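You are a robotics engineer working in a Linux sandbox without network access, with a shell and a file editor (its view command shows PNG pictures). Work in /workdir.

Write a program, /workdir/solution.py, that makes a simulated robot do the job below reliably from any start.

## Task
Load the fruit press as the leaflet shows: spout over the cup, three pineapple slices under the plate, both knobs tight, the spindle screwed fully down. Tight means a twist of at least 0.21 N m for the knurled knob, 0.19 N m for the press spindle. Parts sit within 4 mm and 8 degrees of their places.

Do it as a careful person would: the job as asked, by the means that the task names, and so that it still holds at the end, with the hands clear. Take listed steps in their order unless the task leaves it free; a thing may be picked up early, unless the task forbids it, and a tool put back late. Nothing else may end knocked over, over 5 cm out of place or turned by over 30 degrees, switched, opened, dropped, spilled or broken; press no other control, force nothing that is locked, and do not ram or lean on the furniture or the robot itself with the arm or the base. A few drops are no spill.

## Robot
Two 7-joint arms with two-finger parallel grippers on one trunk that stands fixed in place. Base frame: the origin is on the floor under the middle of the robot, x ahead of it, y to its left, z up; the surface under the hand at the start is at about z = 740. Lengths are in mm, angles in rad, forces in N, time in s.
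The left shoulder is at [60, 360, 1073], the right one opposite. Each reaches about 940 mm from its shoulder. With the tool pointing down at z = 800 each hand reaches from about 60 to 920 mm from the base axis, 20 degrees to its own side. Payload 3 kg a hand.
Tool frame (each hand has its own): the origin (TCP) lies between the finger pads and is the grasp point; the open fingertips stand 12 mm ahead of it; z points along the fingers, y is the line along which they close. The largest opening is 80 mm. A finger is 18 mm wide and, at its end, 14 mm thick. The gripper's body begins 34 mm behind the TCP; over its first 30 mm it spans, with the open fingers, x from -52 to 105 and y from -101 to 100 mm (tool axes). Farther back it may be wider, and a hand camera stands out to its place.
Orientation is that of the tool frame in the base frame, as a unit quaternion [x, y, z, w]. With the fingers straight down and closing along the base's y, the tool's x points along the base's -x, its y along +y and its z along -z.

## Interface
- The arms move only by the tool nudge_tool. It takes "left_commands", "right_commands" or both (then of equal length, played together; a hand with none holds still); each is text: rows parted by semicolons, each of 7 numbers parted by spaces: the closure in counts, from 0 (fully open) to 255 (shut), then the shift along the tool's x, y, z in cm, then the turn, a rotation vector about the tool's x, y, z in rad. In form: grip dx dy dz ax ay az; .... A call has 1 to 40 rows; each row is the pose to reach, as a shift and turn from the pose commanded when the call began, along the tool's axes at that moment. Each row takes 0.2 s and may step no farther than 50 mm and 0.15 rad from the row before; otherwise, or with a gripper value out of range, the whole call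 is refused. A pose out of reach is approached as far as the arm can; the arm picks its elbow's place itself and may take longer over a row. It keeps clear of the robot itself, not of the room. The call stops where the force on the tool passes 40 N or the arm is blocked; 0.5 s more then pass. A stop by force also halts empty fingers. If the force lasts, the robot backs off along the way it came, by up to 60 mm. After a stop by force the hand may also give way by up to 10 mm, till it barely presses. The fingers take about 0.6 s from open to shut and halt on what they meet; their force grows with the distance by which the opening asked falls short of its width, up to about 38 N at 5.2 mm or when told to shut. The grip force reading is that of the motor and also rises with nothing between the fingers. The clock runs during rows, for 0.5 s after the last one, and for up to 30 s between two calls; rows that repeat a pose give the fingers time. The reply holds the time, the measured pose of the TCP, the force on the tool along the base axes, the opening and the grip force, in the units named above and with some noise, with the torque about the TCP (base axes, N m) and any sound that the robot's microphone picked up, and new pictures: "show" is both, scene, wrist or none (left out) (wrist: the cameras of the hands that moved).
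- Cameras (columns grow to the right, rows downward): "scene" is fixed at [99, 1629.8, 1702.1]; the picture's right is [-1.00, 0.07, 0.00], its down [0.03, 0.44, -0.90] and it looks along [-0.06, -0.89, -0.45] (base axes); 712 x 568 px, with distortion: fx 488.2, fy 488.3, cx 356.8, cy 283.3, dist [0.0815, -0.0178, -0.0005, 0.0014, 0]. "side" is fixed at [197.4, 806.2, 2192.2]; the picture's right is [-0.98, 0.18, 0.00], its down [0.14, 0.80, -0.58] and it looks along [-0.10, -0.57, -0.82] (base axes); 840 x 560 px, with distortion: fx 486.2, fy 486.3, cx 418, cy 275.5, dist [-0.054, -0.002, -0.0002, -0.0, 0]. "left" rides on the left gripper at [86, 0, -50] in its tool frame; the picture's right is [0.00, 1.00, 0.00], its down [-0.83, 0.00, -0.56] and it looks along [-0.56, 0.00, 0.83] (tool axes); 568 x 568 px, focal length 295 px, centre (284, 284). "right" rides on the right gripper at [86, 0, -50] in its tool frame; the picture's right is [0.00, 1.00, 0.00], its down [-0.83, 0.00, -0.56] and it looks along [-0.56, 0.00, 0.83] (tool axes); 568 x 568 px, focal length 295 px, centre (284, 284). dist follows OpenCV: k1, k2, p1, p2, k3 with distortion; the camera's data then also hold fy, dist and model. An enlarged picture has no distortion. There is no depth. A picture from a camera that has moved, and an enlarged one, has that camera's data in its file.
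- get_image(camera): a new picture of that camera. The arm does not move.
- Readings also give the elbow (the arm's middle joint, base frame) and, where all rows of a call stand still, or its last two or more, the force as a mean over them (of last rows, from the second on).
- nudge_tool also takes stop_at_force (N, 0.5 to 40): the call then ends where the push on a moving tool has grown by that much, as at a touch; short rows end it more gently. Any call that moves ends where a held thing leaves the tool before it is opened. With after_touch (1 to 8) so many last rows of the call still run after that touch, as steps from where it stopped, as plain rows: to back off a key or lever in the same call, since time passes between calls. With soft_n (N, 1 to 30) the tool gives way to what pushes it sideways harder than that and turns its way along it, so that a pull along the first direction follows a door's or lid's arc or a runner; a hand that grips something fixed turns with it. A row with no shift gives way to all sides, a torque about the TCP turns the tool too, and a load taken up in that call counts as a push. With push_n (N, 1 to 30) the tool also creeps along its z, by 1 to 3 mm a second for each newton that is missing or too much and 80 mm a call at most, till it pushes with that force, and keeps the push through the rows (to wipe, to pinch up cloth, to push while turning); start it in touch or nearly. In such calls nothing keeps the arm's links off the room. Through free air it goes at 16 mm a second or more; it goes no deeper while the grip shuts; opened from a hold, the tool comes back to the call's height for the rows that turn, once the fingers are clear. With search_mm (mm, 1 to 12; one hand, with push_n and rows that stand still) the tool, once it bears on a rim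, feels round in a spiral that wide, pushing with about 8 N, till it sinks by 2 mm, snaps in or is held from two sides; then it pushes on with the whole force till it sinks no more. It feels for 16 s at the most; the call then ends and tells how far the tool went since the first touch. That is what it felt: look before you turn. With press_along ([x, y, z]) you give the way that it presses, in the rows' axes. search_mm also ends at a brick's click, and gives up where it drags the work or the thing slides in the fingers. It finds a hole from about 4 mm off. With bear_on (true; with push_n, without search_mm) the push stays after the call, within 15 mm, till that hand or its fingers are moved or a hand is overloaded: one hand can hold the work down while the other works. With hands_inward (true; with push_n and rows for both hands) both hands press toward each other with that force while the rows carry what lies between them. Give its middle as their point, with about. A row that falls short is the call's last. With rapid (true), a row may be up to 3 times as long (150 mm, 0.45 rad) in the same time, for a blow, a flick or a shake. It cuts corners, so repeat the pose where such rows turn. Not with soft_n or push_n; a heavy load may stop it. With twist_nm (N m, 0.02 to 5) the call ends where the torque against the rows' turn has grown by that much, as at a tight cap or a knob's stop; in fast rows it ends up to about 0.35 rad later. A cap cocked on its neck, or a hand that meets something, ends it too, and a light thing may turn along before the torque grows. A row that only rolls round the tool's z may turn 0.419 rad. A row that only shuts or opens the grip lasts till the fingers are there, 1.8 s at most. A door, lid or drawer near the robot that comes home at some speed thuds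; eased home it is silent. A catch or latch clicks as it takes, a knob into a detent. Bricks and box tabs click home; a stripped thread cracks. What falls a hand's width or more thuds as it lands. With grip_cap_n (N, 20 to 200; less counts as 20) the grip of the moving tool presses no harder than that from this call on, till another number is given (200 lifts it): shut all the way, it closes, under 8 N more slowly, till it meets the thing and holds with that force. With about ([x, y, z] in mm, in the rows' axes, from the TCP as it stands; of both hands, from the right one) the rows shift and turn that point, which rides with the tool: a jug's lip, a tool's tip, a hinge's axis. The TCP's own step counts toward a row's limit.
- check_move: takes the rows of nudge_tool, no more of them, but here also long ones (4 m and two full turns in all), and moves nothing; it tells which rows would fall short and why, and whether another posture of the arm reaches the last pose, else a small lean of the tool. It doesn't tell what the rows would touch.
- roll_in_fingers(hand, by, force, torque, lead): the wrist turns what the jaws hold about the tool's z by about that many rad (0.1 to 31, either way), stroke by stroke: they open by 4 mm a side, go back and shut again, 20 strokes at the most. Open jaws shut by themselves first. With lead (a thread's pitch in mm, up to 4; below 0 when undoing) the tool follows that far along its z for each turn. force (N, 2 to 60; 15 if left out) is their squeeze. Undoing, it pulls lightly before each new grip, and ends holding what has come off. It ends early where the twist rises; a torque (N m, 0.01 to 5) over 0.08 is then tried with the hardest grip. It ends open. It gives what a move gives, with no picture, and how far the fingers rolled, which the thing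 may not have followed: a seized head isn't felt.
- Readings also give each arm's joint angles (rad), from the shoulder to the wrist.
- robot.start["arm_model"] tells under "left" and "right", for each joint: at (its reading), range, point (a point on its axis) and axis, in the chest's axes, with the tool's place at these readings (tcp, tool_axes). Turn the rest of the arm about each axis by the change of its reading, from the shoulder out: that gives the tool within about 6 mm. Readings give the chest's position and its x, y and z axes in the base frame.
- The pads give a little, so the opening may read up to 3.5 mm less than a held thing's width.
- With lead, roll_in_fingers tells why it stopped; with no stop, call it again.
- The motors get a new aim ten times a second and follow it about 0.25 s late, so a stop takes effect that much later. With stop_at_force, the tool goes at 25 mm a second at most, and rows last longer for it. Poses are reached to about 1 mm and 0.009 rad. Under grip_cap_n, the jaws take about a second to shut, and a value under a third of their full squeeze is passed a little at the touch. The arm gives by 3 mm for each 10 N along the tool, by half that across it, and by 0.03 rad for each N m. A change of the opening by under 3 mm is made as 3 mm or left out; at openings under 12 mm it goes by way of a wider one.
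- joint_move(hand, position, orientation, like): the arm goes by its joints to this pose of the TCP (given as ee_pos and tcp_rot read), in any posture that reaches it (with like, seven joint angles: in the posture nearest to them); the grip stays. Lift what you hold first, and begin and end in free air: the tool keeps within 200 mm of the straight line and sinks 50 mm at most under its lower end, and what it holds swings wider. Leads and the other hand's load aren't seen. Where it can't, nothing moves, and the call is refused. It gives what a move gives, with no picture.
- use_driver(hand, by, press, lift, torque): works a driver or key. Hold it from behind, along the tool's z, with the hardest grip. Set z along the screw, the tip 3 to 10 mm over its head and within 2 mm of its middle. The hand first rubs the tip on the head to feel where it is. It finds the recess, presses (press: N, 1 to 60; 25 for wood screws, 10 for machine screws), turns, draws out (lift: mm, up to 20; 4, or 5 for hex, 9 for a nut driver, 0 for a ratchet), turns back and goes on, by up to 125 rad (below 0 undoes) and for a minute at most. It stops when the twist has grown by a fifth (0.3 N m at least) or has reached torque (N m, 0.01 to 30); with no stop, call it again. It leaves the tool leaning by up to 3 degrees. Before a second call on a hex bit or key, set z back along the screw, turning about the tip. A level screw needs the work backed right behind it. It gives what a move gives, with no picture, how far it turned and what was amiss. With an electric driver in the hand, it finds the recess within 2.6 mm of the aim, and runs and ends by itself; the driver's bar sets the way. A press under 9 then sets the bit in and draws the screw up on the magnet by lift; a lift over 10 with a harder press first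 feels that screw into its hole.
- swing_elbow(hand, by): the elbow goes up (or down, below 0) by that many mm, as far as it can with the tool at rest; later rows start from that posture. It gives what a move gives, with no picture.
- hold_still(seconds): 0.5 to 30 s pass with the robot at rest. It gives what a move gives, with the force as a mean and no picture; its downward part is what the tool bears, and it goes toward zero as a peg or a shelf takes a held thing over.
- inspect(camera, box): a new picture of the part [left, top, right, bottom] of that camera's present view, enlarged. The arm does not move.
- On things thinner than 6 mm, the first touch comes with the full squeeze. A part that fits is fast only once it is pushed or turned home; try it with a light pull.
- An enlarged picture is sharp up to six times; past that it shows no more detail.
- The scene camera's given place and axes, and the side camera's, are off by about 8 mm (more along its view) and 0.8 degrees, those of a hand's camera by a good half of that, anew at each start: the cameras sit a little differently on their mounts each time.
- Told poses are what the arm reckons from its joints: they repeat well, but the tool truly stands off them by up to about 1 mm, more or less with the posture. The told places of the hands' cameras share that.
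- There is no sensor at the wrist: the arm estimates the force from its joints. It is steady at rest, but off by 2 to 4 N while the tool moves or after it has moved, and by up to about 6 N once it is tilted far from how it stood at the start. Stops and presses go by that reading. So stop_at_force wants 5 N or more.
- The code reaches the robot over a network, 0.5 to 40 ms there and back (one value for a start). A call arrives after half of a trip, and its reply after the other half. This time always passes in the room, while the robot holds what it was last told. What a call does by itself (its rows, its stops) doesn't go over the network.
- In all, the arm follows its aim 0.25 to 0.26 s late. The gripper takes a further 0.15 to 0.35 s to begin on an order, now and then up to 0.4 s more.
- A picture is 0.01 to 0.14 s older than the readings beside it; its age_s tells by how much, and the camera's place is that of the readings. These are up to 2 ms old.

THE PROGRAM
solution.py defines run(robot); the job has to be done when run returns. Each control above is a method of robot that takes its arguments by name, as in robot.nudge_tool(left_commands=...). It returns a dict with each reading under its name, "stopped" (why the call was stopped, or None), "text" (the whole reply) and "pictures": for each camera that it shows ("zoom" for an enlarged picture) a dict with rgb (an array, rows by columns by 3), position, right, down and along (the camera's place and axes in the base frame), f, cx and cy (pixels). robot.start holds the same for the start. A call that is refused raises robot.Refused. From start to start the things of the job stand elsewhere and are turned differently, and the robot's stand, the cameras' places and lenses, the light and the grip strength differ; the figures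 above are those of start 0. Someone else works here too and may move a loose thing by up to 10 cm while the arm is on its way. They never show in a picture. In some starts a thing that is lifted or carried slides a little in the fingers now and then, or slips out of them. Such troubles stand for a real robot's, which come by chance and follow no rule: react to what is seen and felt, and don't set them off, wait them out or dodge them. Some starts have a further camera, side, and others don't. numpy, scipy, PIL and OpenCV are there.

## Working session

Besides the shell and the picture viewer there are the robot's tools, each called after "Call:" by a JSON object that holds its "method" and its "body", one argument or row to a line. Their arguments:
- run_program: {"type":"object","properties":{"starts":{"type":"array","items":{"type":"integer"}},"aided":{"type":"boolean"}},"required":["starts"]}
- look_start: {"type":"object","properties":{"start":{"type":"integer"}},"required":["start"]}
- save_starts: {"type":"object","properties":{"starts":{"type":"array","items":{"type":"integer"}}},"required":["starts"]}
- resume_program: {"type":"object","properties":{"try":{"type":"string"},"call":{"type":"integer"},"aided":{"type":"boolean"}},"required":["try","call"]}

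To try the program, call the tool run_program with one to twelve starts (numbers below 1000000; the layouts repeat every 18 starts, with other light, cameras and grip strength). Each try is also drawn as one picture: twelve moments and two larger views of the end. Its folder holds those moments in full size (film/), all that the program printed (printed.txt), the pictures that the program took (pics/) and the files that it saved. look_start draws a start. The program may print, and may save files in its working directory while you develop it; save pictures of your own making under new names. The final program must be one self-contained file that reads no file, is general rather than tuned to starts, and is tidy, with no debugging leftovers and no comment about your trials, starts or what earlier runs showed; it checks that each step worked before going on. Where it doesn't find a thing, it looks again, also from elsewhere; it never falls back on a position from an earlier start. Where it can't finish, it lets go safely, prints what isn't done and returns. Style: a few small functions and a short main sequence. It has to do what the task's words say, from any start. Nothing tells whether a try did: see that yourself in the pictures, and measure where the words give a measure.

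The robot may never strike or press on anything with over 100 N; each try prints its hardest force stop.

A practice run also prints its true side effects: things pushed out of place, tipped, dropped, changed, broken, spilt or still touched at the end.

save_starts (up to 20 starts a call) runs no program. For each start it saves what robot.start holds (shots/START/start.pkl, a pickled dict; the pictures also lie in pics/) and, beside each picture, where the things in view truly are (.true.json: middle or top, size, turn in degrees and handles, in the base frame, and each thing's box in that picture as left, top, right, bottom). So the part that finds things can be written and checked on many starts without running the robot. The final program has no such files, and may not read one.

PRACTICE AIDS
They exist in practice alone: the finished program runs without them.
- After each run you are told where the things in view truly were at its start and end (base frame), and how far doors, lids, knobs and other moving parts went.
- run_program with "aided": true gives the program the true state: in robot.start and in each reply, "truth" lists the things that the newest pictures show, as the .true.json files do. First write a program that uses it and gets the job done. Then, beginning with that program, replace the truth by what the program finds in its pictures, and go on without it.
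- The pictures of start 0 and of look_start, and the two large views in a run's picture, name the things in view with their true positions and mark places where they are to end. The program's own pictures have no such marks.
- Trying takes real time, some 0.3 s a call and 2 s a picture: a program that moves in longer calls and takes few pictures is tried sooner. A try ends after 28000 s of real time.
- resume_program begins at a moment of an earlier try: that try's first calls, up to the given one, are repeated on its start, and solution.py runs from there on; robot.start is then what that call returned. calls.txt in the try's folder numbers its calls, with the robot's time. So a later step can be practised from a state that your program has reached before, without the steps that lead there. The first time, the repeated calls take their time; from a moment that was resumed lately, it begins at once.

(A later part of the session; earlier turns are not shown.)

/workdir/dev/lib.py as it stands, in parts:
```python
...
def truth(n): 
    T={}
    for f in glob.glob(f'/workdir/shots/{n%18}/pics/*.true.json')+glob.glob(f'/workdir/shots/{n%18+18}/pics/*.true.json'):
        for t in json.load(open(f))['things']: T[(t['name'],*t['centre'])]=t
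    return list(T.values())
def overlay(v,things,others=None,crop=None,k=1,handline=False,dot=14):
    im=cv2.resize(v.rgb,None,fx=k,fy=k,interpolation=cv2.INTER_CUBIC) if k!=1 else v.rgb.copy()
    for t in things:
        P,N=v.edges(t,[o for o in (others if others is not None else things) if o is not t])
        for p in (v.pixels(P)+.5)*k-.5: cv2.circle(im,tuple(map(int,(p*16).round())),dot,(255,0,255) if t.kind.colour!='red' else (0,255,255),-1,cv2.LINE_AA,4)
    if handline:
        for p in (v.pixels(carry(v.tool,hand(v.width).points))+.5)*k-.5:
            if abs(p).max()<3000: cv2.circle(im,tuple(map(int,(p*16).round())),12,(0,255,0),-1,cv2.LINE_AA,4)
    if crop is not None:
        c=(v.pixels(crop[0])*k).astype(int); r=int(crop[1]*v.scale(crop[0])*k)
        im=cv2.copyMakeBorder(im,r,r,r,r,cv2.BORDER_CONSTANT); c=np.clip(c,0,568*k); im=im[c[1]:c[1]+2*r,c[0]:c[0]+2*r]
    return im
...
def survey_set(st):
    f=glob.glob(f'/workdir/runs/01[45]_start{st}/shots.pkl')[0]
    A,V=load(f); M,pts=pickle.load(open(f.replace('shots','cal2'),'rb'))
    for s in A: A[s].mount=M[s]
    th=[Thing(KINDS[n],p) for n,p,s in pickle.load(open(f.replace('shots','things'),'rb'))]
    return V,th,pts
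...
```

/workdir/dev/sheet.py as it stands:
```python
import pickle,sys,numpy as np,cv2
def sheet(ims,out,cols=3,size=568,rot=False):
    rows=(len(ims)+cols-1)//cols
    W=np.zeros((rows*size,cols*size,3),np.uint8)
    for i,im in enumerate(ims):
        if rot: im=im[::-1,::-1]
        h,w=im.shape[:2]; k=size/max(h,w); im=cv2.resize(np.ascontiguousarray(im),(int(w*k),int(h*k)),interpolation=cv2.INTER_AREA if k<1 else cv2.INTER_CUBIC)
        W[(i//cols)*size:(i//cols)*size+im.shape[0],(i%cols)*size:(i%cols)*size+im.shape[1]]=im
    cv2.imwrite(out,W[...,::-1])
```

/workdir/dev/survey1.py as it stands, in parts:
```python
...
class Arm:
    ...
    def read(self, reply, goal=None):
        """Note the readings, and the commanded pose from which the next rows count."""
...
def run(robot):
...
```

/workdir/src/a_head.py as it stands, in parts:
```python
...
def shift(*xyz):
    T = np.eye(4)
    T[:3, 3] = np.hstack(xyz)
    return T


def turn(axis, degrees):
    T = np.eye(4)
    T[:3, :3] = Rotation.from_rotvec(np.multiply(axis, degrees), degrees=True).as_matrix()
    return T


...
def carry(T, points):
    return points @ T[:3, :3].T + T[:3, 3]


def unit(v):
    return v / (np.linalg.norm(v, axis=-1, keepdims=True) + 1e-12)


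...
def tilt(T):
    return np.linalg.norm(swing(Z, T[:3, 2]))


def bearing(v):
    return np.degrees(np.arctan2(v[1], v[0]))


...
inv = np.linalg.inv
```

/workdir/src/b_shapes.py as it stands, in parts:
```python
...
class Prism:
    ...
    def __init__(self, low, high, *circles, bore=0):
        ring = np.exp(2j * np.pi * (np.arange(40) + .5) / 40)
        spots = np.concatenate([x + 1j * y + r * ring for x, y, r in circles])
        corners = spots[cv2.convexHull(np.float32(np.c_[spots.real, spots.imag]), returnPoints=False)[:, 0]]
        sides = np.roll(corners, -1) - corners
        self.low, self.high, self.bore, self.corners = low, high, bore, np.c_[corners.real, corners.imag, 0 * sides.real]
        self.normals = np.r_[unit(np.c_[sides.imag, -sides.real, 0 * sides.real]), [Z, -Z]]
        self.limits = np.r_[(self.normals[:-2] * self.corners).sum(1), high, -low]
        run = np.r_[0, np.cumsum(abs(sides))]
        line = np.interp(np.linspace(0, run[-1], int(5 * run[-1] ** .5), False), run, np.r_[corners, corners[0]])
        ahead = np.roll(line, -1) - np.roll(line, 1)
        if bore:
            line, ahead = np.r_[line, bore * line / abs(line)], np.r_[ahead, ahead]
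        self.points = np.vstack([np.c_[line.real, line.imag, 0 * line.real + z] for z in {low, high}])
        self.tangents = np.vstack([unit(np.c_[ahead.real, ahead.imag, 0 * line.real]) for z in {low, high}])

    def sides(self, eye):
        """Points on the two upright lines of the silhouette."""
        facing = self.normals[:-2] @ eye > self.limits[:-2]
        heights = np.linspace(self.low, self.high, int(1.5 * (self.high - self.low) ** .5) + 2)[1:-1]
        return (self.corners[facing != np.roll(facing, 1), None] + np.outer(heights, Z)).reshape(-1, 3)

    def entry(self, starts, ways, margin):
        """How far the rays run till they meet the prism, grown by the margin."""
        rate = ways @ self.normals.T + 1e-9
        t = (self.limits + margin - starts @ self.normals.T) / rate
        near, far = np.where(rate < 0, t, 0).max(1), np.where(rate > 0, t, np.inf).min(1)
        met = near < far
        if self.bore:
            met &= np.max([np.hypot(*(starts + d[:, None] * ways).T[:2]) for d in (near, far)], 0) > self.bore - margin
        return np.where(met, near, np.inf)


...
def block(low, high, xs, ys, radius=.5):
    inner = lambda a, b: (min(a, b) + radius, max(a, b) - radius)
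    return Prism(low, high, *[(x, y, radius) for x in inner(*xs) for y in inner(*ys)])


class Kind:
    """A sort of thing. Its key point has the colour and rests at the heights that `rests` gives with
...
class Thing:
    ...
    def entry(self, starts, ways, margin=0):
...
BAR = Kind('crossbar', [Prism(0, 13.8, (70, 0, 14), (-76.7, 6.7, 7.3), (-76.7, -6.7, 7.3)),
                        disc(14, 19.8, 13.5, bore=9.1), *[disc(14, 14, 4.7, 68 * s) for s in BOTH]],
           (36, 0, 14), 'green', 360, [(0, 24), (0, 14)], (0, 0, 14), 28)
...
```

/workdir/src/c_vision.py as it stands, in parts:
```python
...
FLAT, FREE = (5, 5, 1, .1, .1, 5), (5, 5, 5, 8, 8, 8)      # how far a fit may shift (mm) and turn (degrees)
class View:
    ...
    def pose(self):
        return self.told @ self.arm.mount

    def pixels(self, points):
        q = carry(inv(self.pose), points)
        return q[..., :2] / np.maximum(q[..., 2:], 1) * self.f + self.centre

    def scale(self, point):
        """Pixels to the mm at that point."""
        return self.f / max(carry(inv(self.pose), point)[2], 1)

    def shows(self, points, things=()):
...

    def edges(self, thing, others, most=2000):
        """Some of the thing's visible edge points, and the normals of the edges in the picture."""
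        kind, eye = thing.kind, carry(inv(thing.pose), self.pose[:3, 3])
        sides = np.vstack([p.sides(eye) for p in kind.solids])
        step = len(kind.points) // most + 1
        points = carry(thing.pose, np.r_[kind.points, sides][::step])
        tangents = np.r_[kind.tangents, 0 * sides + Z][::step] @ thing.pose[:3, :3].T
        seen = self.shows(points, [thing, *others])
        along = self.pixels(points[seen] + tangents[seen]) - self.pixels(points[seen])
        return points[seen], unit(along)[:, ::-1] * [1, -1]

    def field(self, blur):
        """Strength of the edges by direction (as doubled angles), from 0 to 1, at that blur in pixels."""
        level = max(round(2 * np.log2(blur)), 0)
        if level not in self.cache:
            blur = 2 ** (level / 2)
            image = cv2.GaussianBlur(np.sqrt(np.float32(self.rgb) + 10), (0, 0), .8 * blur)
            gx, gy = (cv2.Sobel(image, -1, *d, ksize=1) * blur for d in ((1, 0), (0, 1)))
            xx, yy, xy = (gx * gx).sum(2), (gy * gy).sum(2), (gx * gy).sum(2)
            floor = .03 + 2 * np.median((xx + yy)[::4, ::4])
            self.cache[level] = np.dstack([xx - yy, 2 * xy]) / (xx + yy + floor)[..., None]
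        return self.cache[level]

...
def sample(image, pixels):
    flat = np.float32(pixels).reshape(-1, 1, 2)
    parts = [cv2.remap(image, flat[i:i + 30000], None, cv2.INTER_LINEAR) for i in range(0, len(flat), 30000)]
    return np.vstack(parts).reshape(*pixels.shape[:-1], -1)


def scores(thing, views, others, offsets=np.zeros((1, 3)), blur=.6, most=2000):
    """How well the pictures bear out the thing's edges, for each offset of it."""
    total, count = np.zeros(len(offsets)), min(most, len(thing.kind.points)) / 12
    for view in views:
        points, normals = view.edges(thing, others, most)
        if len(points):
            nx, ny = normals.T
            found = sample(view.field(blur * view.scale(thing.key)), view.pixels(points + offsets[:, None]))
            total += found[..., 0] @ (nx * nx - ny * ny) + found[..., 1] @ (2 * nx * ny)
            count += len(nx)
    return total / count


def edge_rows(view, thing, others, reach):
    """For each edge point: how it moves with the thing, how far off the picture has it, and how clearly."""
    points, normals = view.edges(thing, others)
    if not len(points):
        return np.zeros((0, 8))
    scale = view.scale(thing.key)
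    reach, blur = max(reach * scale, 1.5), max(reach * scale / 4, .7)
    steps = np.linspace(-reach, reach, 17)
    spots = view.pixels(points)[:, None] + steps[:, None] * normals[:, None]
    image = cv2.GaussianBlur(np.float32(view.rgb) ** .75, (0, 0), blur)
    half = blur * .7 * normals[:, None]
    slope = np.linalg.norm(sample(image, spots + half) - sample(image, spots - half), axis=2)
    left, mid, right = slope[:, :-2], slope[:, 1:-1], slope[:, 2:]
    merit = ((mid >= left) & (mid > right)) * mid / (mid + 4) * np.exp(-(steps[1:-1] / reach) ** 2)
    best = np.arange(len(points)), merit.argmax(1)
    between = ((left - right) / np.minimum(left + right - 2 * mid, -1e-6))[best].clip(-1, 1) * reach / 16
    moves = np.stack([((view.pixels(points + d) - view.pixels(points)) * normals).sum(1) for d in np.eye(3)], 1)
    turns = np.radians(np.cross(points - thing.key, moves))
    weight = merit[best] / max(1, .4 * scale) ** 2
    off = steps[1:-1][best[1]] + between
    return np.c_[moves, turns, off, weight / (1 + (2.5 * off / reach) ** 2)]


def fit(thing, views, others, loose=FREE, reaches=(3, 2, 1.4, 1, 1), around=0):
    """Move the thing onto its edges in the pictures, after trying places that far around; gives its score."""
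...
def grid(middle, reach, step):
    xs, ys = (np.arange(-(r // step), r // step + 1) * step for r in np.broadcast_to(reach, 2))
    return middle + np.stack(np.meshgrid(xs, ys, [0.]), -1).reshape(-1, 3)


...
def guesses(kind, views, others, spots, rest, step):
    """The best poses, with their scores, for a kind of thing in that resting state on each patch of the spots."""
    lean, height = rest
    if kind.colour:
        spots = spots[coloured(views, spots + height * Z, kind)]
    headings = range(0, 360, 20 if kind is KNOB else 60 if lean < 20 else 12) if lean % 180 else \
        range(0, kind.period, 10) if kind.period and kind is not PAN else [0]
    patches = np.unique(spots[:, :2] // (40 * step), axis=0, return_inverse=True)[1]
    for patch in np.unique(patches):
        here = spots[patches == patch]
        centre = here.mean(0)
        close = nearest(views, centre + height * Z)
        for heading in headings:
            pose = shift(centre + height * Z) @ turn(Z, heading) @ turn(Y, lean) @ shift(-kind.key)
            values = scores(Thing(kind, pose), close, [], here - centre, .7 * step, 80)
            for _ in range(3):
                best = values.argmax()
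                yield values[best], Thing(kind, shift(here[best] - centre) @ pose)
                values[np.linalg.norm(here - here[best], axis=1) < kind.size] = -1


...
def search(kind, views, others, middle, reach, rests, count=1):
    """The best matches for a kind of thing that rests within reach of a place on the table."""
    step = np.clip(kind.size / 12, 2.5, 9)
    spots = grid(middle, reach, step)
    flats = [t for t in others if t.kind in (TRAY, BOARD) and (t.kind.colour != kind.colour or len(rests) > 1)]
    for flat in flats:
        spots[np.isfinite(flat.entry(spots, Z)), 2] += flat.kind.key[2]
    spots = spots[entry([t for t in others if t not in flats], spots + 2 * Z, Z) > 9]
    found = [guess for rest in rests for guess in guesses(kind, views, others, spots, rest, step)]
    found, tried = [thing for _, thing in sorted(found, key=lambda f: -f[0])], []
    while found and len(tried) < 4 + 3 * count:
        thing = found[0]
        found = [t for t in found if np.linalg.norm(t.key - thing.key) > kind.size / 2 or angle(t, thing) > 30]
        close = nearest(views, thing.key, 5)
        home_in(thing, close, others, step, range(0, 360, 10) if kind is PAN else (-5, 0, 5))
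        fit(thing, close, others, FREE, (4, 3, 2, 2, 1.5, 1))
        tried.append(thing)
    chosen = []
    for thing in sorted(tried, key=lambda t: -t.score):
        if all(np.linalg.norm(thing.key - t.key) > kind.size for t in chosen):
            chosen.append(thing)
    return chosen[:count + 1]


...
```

View /workdir/pics/o.png

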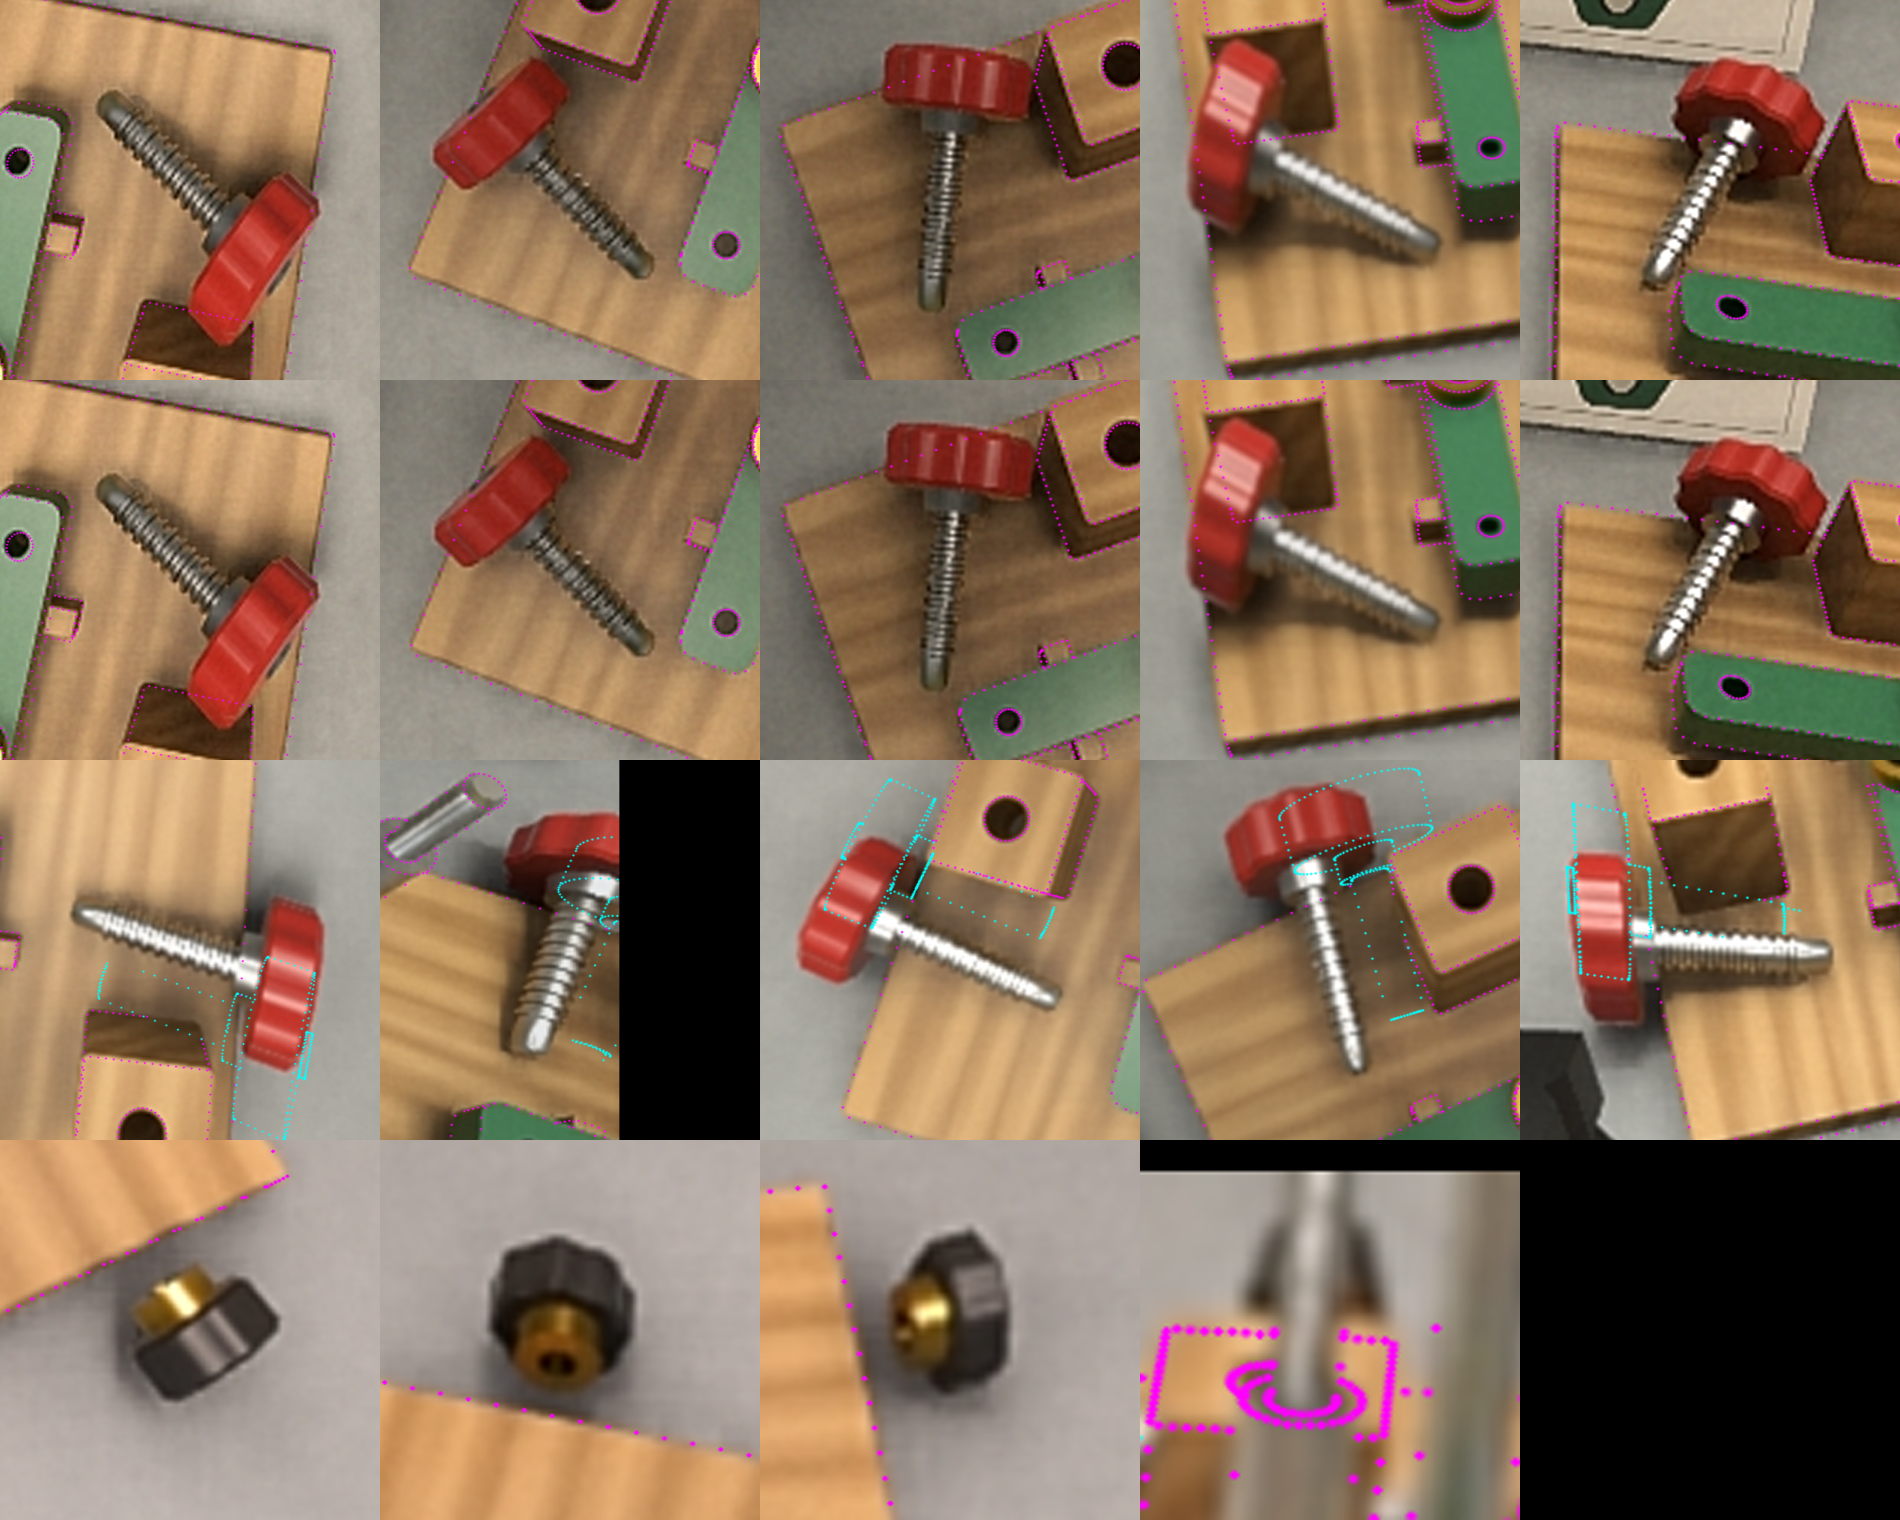

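```bash
cd /workdir && python3 - <<'E'
s=open('src/b_shapes.py').read()
i=s.index("        run = np.r_[0, np.cumsum"); j=s.index("    def entry(self, starts, ways, margin):")
s=s[:i]+'''        run = np.r_[0, np.cumsum(abs(sides))]
        line = np.interp(np.linspace(0, run[-1], int(5 * run[-1] ** .5), False), run, np.r_[corners, corners[0]])
        ahead = (np.roll(line, -1) - np.roll(line, 1)) / 2
        if bore:
            line, ahead = np.r_[line, bore * line / abs(line)], np.r_[ahead, ahead]
        self.points = np.vstack([np.c_[line.real, line.imag, 0 * line.real + z] for z in {low, high}])
        self.tangents = np.vstack([np.c_[ahead.real, ahead.imag, 0 * line.real] for z in {low, high}])

    def sides(self, eye):
        """Points on the two upright lines of the silhouette, each with its tangent."""
        facing = self.normals[:-2] @ eye > self.limits[:-2]
        heights, step = np.linspace(self.low, self.high, int(3 * (self.high - self.low) ** .5), False, True)
        points = (self.corners[facing != np.roll(facing, 1), None] + np.outer(heights + step / 2, Z)).reshape(-1, 3)
        return np.c_[points, 0 * points + step * Z]

'''+s[j:]
open('src/b_shapes.py','w').write(s)
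s=open('src/c_vision.py').read()
i=s.index("    def edges("); j=s.index("    def field(")
s=s[:i]+'''    def edges(self, thing, others, most=2000):
        """Some of the thing's visible edge points, the edges' normals in the picture, and their lengths."""
        kind, eye = thing.kind, carry(inv(thing.pose), self.pose[:3, 3])
        rows = np.vstack([np.c_[kind.points, kind.tangents], *[p.sides(eye) for p in kind.solids]])
        rows = rows[::len(rows) // most + 1]
        points, tangents = carry(thing.pose, rows[:, :3]), rows[:, 3:] @ thing.pose[:3, :3].T
        seen = self.shows(points, [thing, *others])
        along = self.pixels(points[seen] + tangents[seen]) - self.pixels(points[seen])
        return points[seen], unit(along)[:, ::-1] * [1, -1], np.linalg.norm(along, axis=1)

'''+s[j:]
i=s.index('def scores('); j=s.index('def edge_rows(')
s=s[:i]+'''def scores(thing, views, others, offsets=np.zeros((1, 3)), blur=.6, most=2000):
    """How well the pictures bear out the thing's edges, for each offset of it."""
    total, count = np.zeros(len(offsets)), thing.kind.size * min(most / len(thing.kind.points), 1)
    for view in views:
        points, normals, lengths = view.edges(thing, others, most)
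        if len(points):
            scale, (nx, ny) = view.scale(thing.key), normals.T
            found = sample(view.field(blur * scale), view.pixels(points + offsets[:, None]))
            total += (found[..., 0] * (nx * nx - ny * ny) + found[..., 1] * 2 * nx * ny) @ lengths / scale
            count += lengths.sum() / scale
    return total / count


'''+s[j:]
s=s.replace("points, normals = view.edges(thing, others)\n","points, normals, _ = view.edges(thing, others)\n")
s=s.replace('''        fit(thing, close, others, FREE, (4, 3, 2, 2, 1.5, 1))
        tried.append(thing)
''','''        fit(thing, close, others, FREE, (4, 3, 2, 2, 1.5, 1))
        tried.append(thing)
        if kind is BAR:
            tried.append(Thing(kind, thing.pose @ turn(Z, 180)))
            fit(tried[-1], close, others)
''')
s=s.replace("if all(np.linalg.norm(thing.key - t.key) > kind.size for t in chosen)","if all(np.linalg.norm(thing.key - t.key) > kind.size for t in chosen)")
s=s.replace(".7 * step, 80)",".7 * step, 100)")
open('src/c_vision.py','w').write(s)
s=open('dev/lib.py').read()
s=s.replace("P,N=v.edges","P,N,_=v.edges")
open('dev/lib.py','w').write(s)
E
cd dev; export OMP_NUM_THREADS=1 OPENBLAS_NUM_THREADS=1; (timeout 560 python3 t11.py 0 2 & timeout 560 python3 t11.py 1 2; wait) | sed 's/| sli.*| spi/| spi/; s/tra [^|]*|//'
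```

```text
14  boa 0.70 d1 t0 y0 () | fra 0.74 d1 t0 y-0 (0.09) | cro 0.85 d1 t0 y0 (0.38) | spi 0.45 d1 t3 (0.21) | kno 0.86 d1 t3, 0.84 d2 t-1 () | pla 0.87 d1 t1 (0.46)
1  boa 0.67 d2 t0 y0 () | fra 0.71 d1 t0 y-0 () | cro 0.84 d1 t1 y0 (0.34) | spi 0.46 d2 t4 (0.21) | kno 0.75 d1 t3, 0.74 d0 t4 () | pla 0.78 d1 t1 (0.56)
5  boa 0.65 d1 t0 y-0 (0.09) | fra 0.71 d1 t0 y0 (0.06) | cro 0.86 d1 t1 y-0 (0.39) | spi 0.50 d2 t-1 (0.28) | kno 0.81 d1 t4, 0.62 d1 t0 () | pla 0.78 d1 t1 (0.48)
2  boa 0.71 d1 t0 y-0 () | fra 0.73 d1 t0 y-0 () | cro 0.85 d1 t1 y-0 (0.37) | spi 0.50 d6 t-6 (0.15) | kno 0.81 d1 t3, 0.47 d6 t-84 (0.44) | pla 0.85 d2 t0 (0.59)
12  boa 0.61 d2 t0 y0 () | fra 0.70 d1 t0 y-0 (0.10) | cro 0.82 d1 t1 y-0 () | spi 0.44 d1 t-0 (0.22) | kno 0.74 d2 t5, 0.73 d1 t-5 () | pla 0.88 d2 t0 (0.39)
0  boa 0.53 d2 t0 y-1 (0.16) | fra 0.71 d1 t0 y0 () | cro 0.84 d1 t1 y0 (0.26) | spi 0.46 d2 t1 (0.23) | kno 0.70 d1 t2, 0.55 d1 t0 () | pla 0.75 d0 t0 (0.43)
16  boa 0.67 d2 t0 y0 (0.14) | fra 0.70 d2 t0 y0 () | cro 0.84 d1 t1 y-0 (0.38) | spi 0.62 d1 t-1 (0.20) | kno 0.83 d1 t3, 0.79 d0 t3 (0.42) | pla 0.74 d1 t0 (0.35)
13  boa 0.69 d1 t0 y-0 (0.16) | fra 0.73 d1 t0 y-0 (0.15) | cro 0.87 d1 t1 y-0 (0.40) | spi 0.44 d6 t-8 (0.29) | kno 0.86 d1 t5, 0.66 d1 t-3 () | pla 0.87 d1 t0 (0.44)
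3  boa 0.71 d2 t0 y0 () | fra 0.72 d1 t0 y-0 () | cro 0.84 d1 t0 y0 (0.27) | spi 0.40 d2 t0 (0.18) | kno 0.85 d1 t4, 0.84 d1 t3 () | pla 0.87 d1 t0 (0.49)
4  boa 0.67 d1 t0 y-0 () | fra 0.72 d1 t0 y-0 (0.06) | cro 0.85 d0 t1 y-0 (0.33) | spi 0.52 d2 t0 (0.28) | kno 0.79 d1 t6, 0.61 d0 t-1 () | pla 0.75 d1 t0 (0.47)
6  boa 0.62 d1 t1 y0 () | fra 0.70 d1 t0 y0 () | cro 0.85 d0 t0 y0 (0.36) | spi 0.57 d4 t5 (0.20) | kno 0.85 d1 t3, 0.76 d2 t-3 () | pla 0.87 d1 t1 (0.40)
7  boa 0.63 d1 t0 y-0 () | fra 0.69 d1 t0 y-0 (0.12) | cro 0.84 d1 t1 y-0 (0.31) | spi 0.48 d3 t5 (0.18) | kno 0.83 d1 t1, 0.79 d1 t3 () | pla 0.84 d1 t1 (0.47)
8  boa 0.65 d3 t0 y-0 () | fra 0.68 d2 t0 y0 (0.09) | cro 0.84 d2 t0 y-0 () | spi 0.41 d2 t3 (0.18) | kno 0.75 d2 t-4, 0.74 d4 t5 () | pla 0.75 d2 t-0 (0.41)
9  boa 0.66 d2 t0 y0 (0.07) | fra 0.72 d1 t0 y0 (0.14) | cro 0.85 d1 t0 y0 (0.38) | spi 0.42 d2 t-0 (0.23) | kno 0.84 d1 t5, 0.75 d1 t2 () | pla 0.80 d0 t1 (0.43)
```

```bash
cd /workdir
cat >> src/c_vision.py <<'E'


def leaflet(places, table):
    """The leaflet on its stand, as a slab through the features that lie in one leaning plane."""
    places, best = places[(places[:, 2] > table + 15) & (places[:, 2] < table + 400)], []
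    for a, b, c in places[np.random.default_rng(0).integers(len(places), size=(2000, 3))]:
        normal = unit(np.cross(b - a, c - a))
        members = places[abs((places - a) @ normal) < 4]
        if .3 < abs(normal[2]) < .8 and len(members) > len(best):
            best = members
    middle = np.median(best, 0)
    normal = np.linalg.svd(best - middle, full_matrices=False)[2][2]
    normal *= np.sign(normal[2])
    pose = shift(middle) @ turn(Z, bearing(normal)) @ turn(Y, np.degrees(np.arccos(normal[2])))
    local = carry(inv(pose), best)
    low, high = np.percentile(local[:, 1], (2, 98))
    spare = max((420 - high + low) / 2, 0) + 20
    foot = (table - middle[2]) / pose[2, 0]
    return Thing(Kind('leaflet', [block(-40, 4, (foot - 340, foot), (low - spare, high + spare))]), pose)


def bare_spots(views, middle):
    """Places on the table with no edges round them in any picture, and the room that each has."""
    spots = grid(middle, (300, 600), 10)
    busy, seen = np.ones((2, len(spots)))
    for view in views:
        shown = view.shows(spots)
        busy += shown * np.linalg.norm(sample(view.field(2), view.pixels(spots)), axis=1)
        seen += shown
    room = 10 * cv2.distanceTransform(np.pad(np.uint8(busy < .5 * seen).reshape(121, 61), 1), cv2.DIST_L2, 5)
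    return np.c_[spots, room[1:-1, 1:-1].ravel()]
E
cd dev && cat > t15.py <<'E'
from lib import *
ims=[]
for st in (0,1,2,3,4,5,6,7,8,9,12,13,14,16):
    V,th,pts=survey_set(st); lf=leaflet(pts,740); t=[t for t in truth(st) if 'leaflet' in t['name']][0]
    P=carry(lf.pose,lf.kind.points[lf.kind.points[:,2]>0]); print(st,P.min(0).round(),P.max(0).round(),round(tilt(lf.pose)),'|',t['centre'],t['yaw'])
    S=bare_spots(V,np.array([560,-50,740.])); im=np.dstack([np.clip(S[:,3]*2,0,255).reshape(121,61)]*3).astype(np.uint8); im[S[:,3].reshape(121,61)>=70,0]=0
    im=cv2.resize(im,None,fx=4,fy=4,interpolation=cv2.INTER_NEAREST)
    for x in th+[lf]:
        for p in carry(x.pose,x.kind.points)[::3]: cv2.circle(im,(int((p[0]-255)*.4),int((p[1]+655)*.4)),0,(255,0,0))
    ims.append(im)
cv2.imwrite('pics/o.png',np.vstack([np.hstack(ims[:7]),np.hstack(ims[7:])])[...,::-1])
E
python3 t15.py
```

```text
0 [ 854. -254.  742.] [1052.  215. 1036.] 60 | [967.0, -32.0, 873.0] -93.0Traceback (most recent call last):
  File "/workdir/dev/t15.py", line 4, in <module>
    V,th,pts=survey_set(st); lf=leaflet(pts,740); t=[t for t in truth(st) if 'leaflet' in t['name']][0]
                                                    ~~~~~~~~~~~~~~~~~~~~~~~~~~~~~~~~~~~~~~~~~~~~~~~~^^^
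IndexError: list index out of range
```

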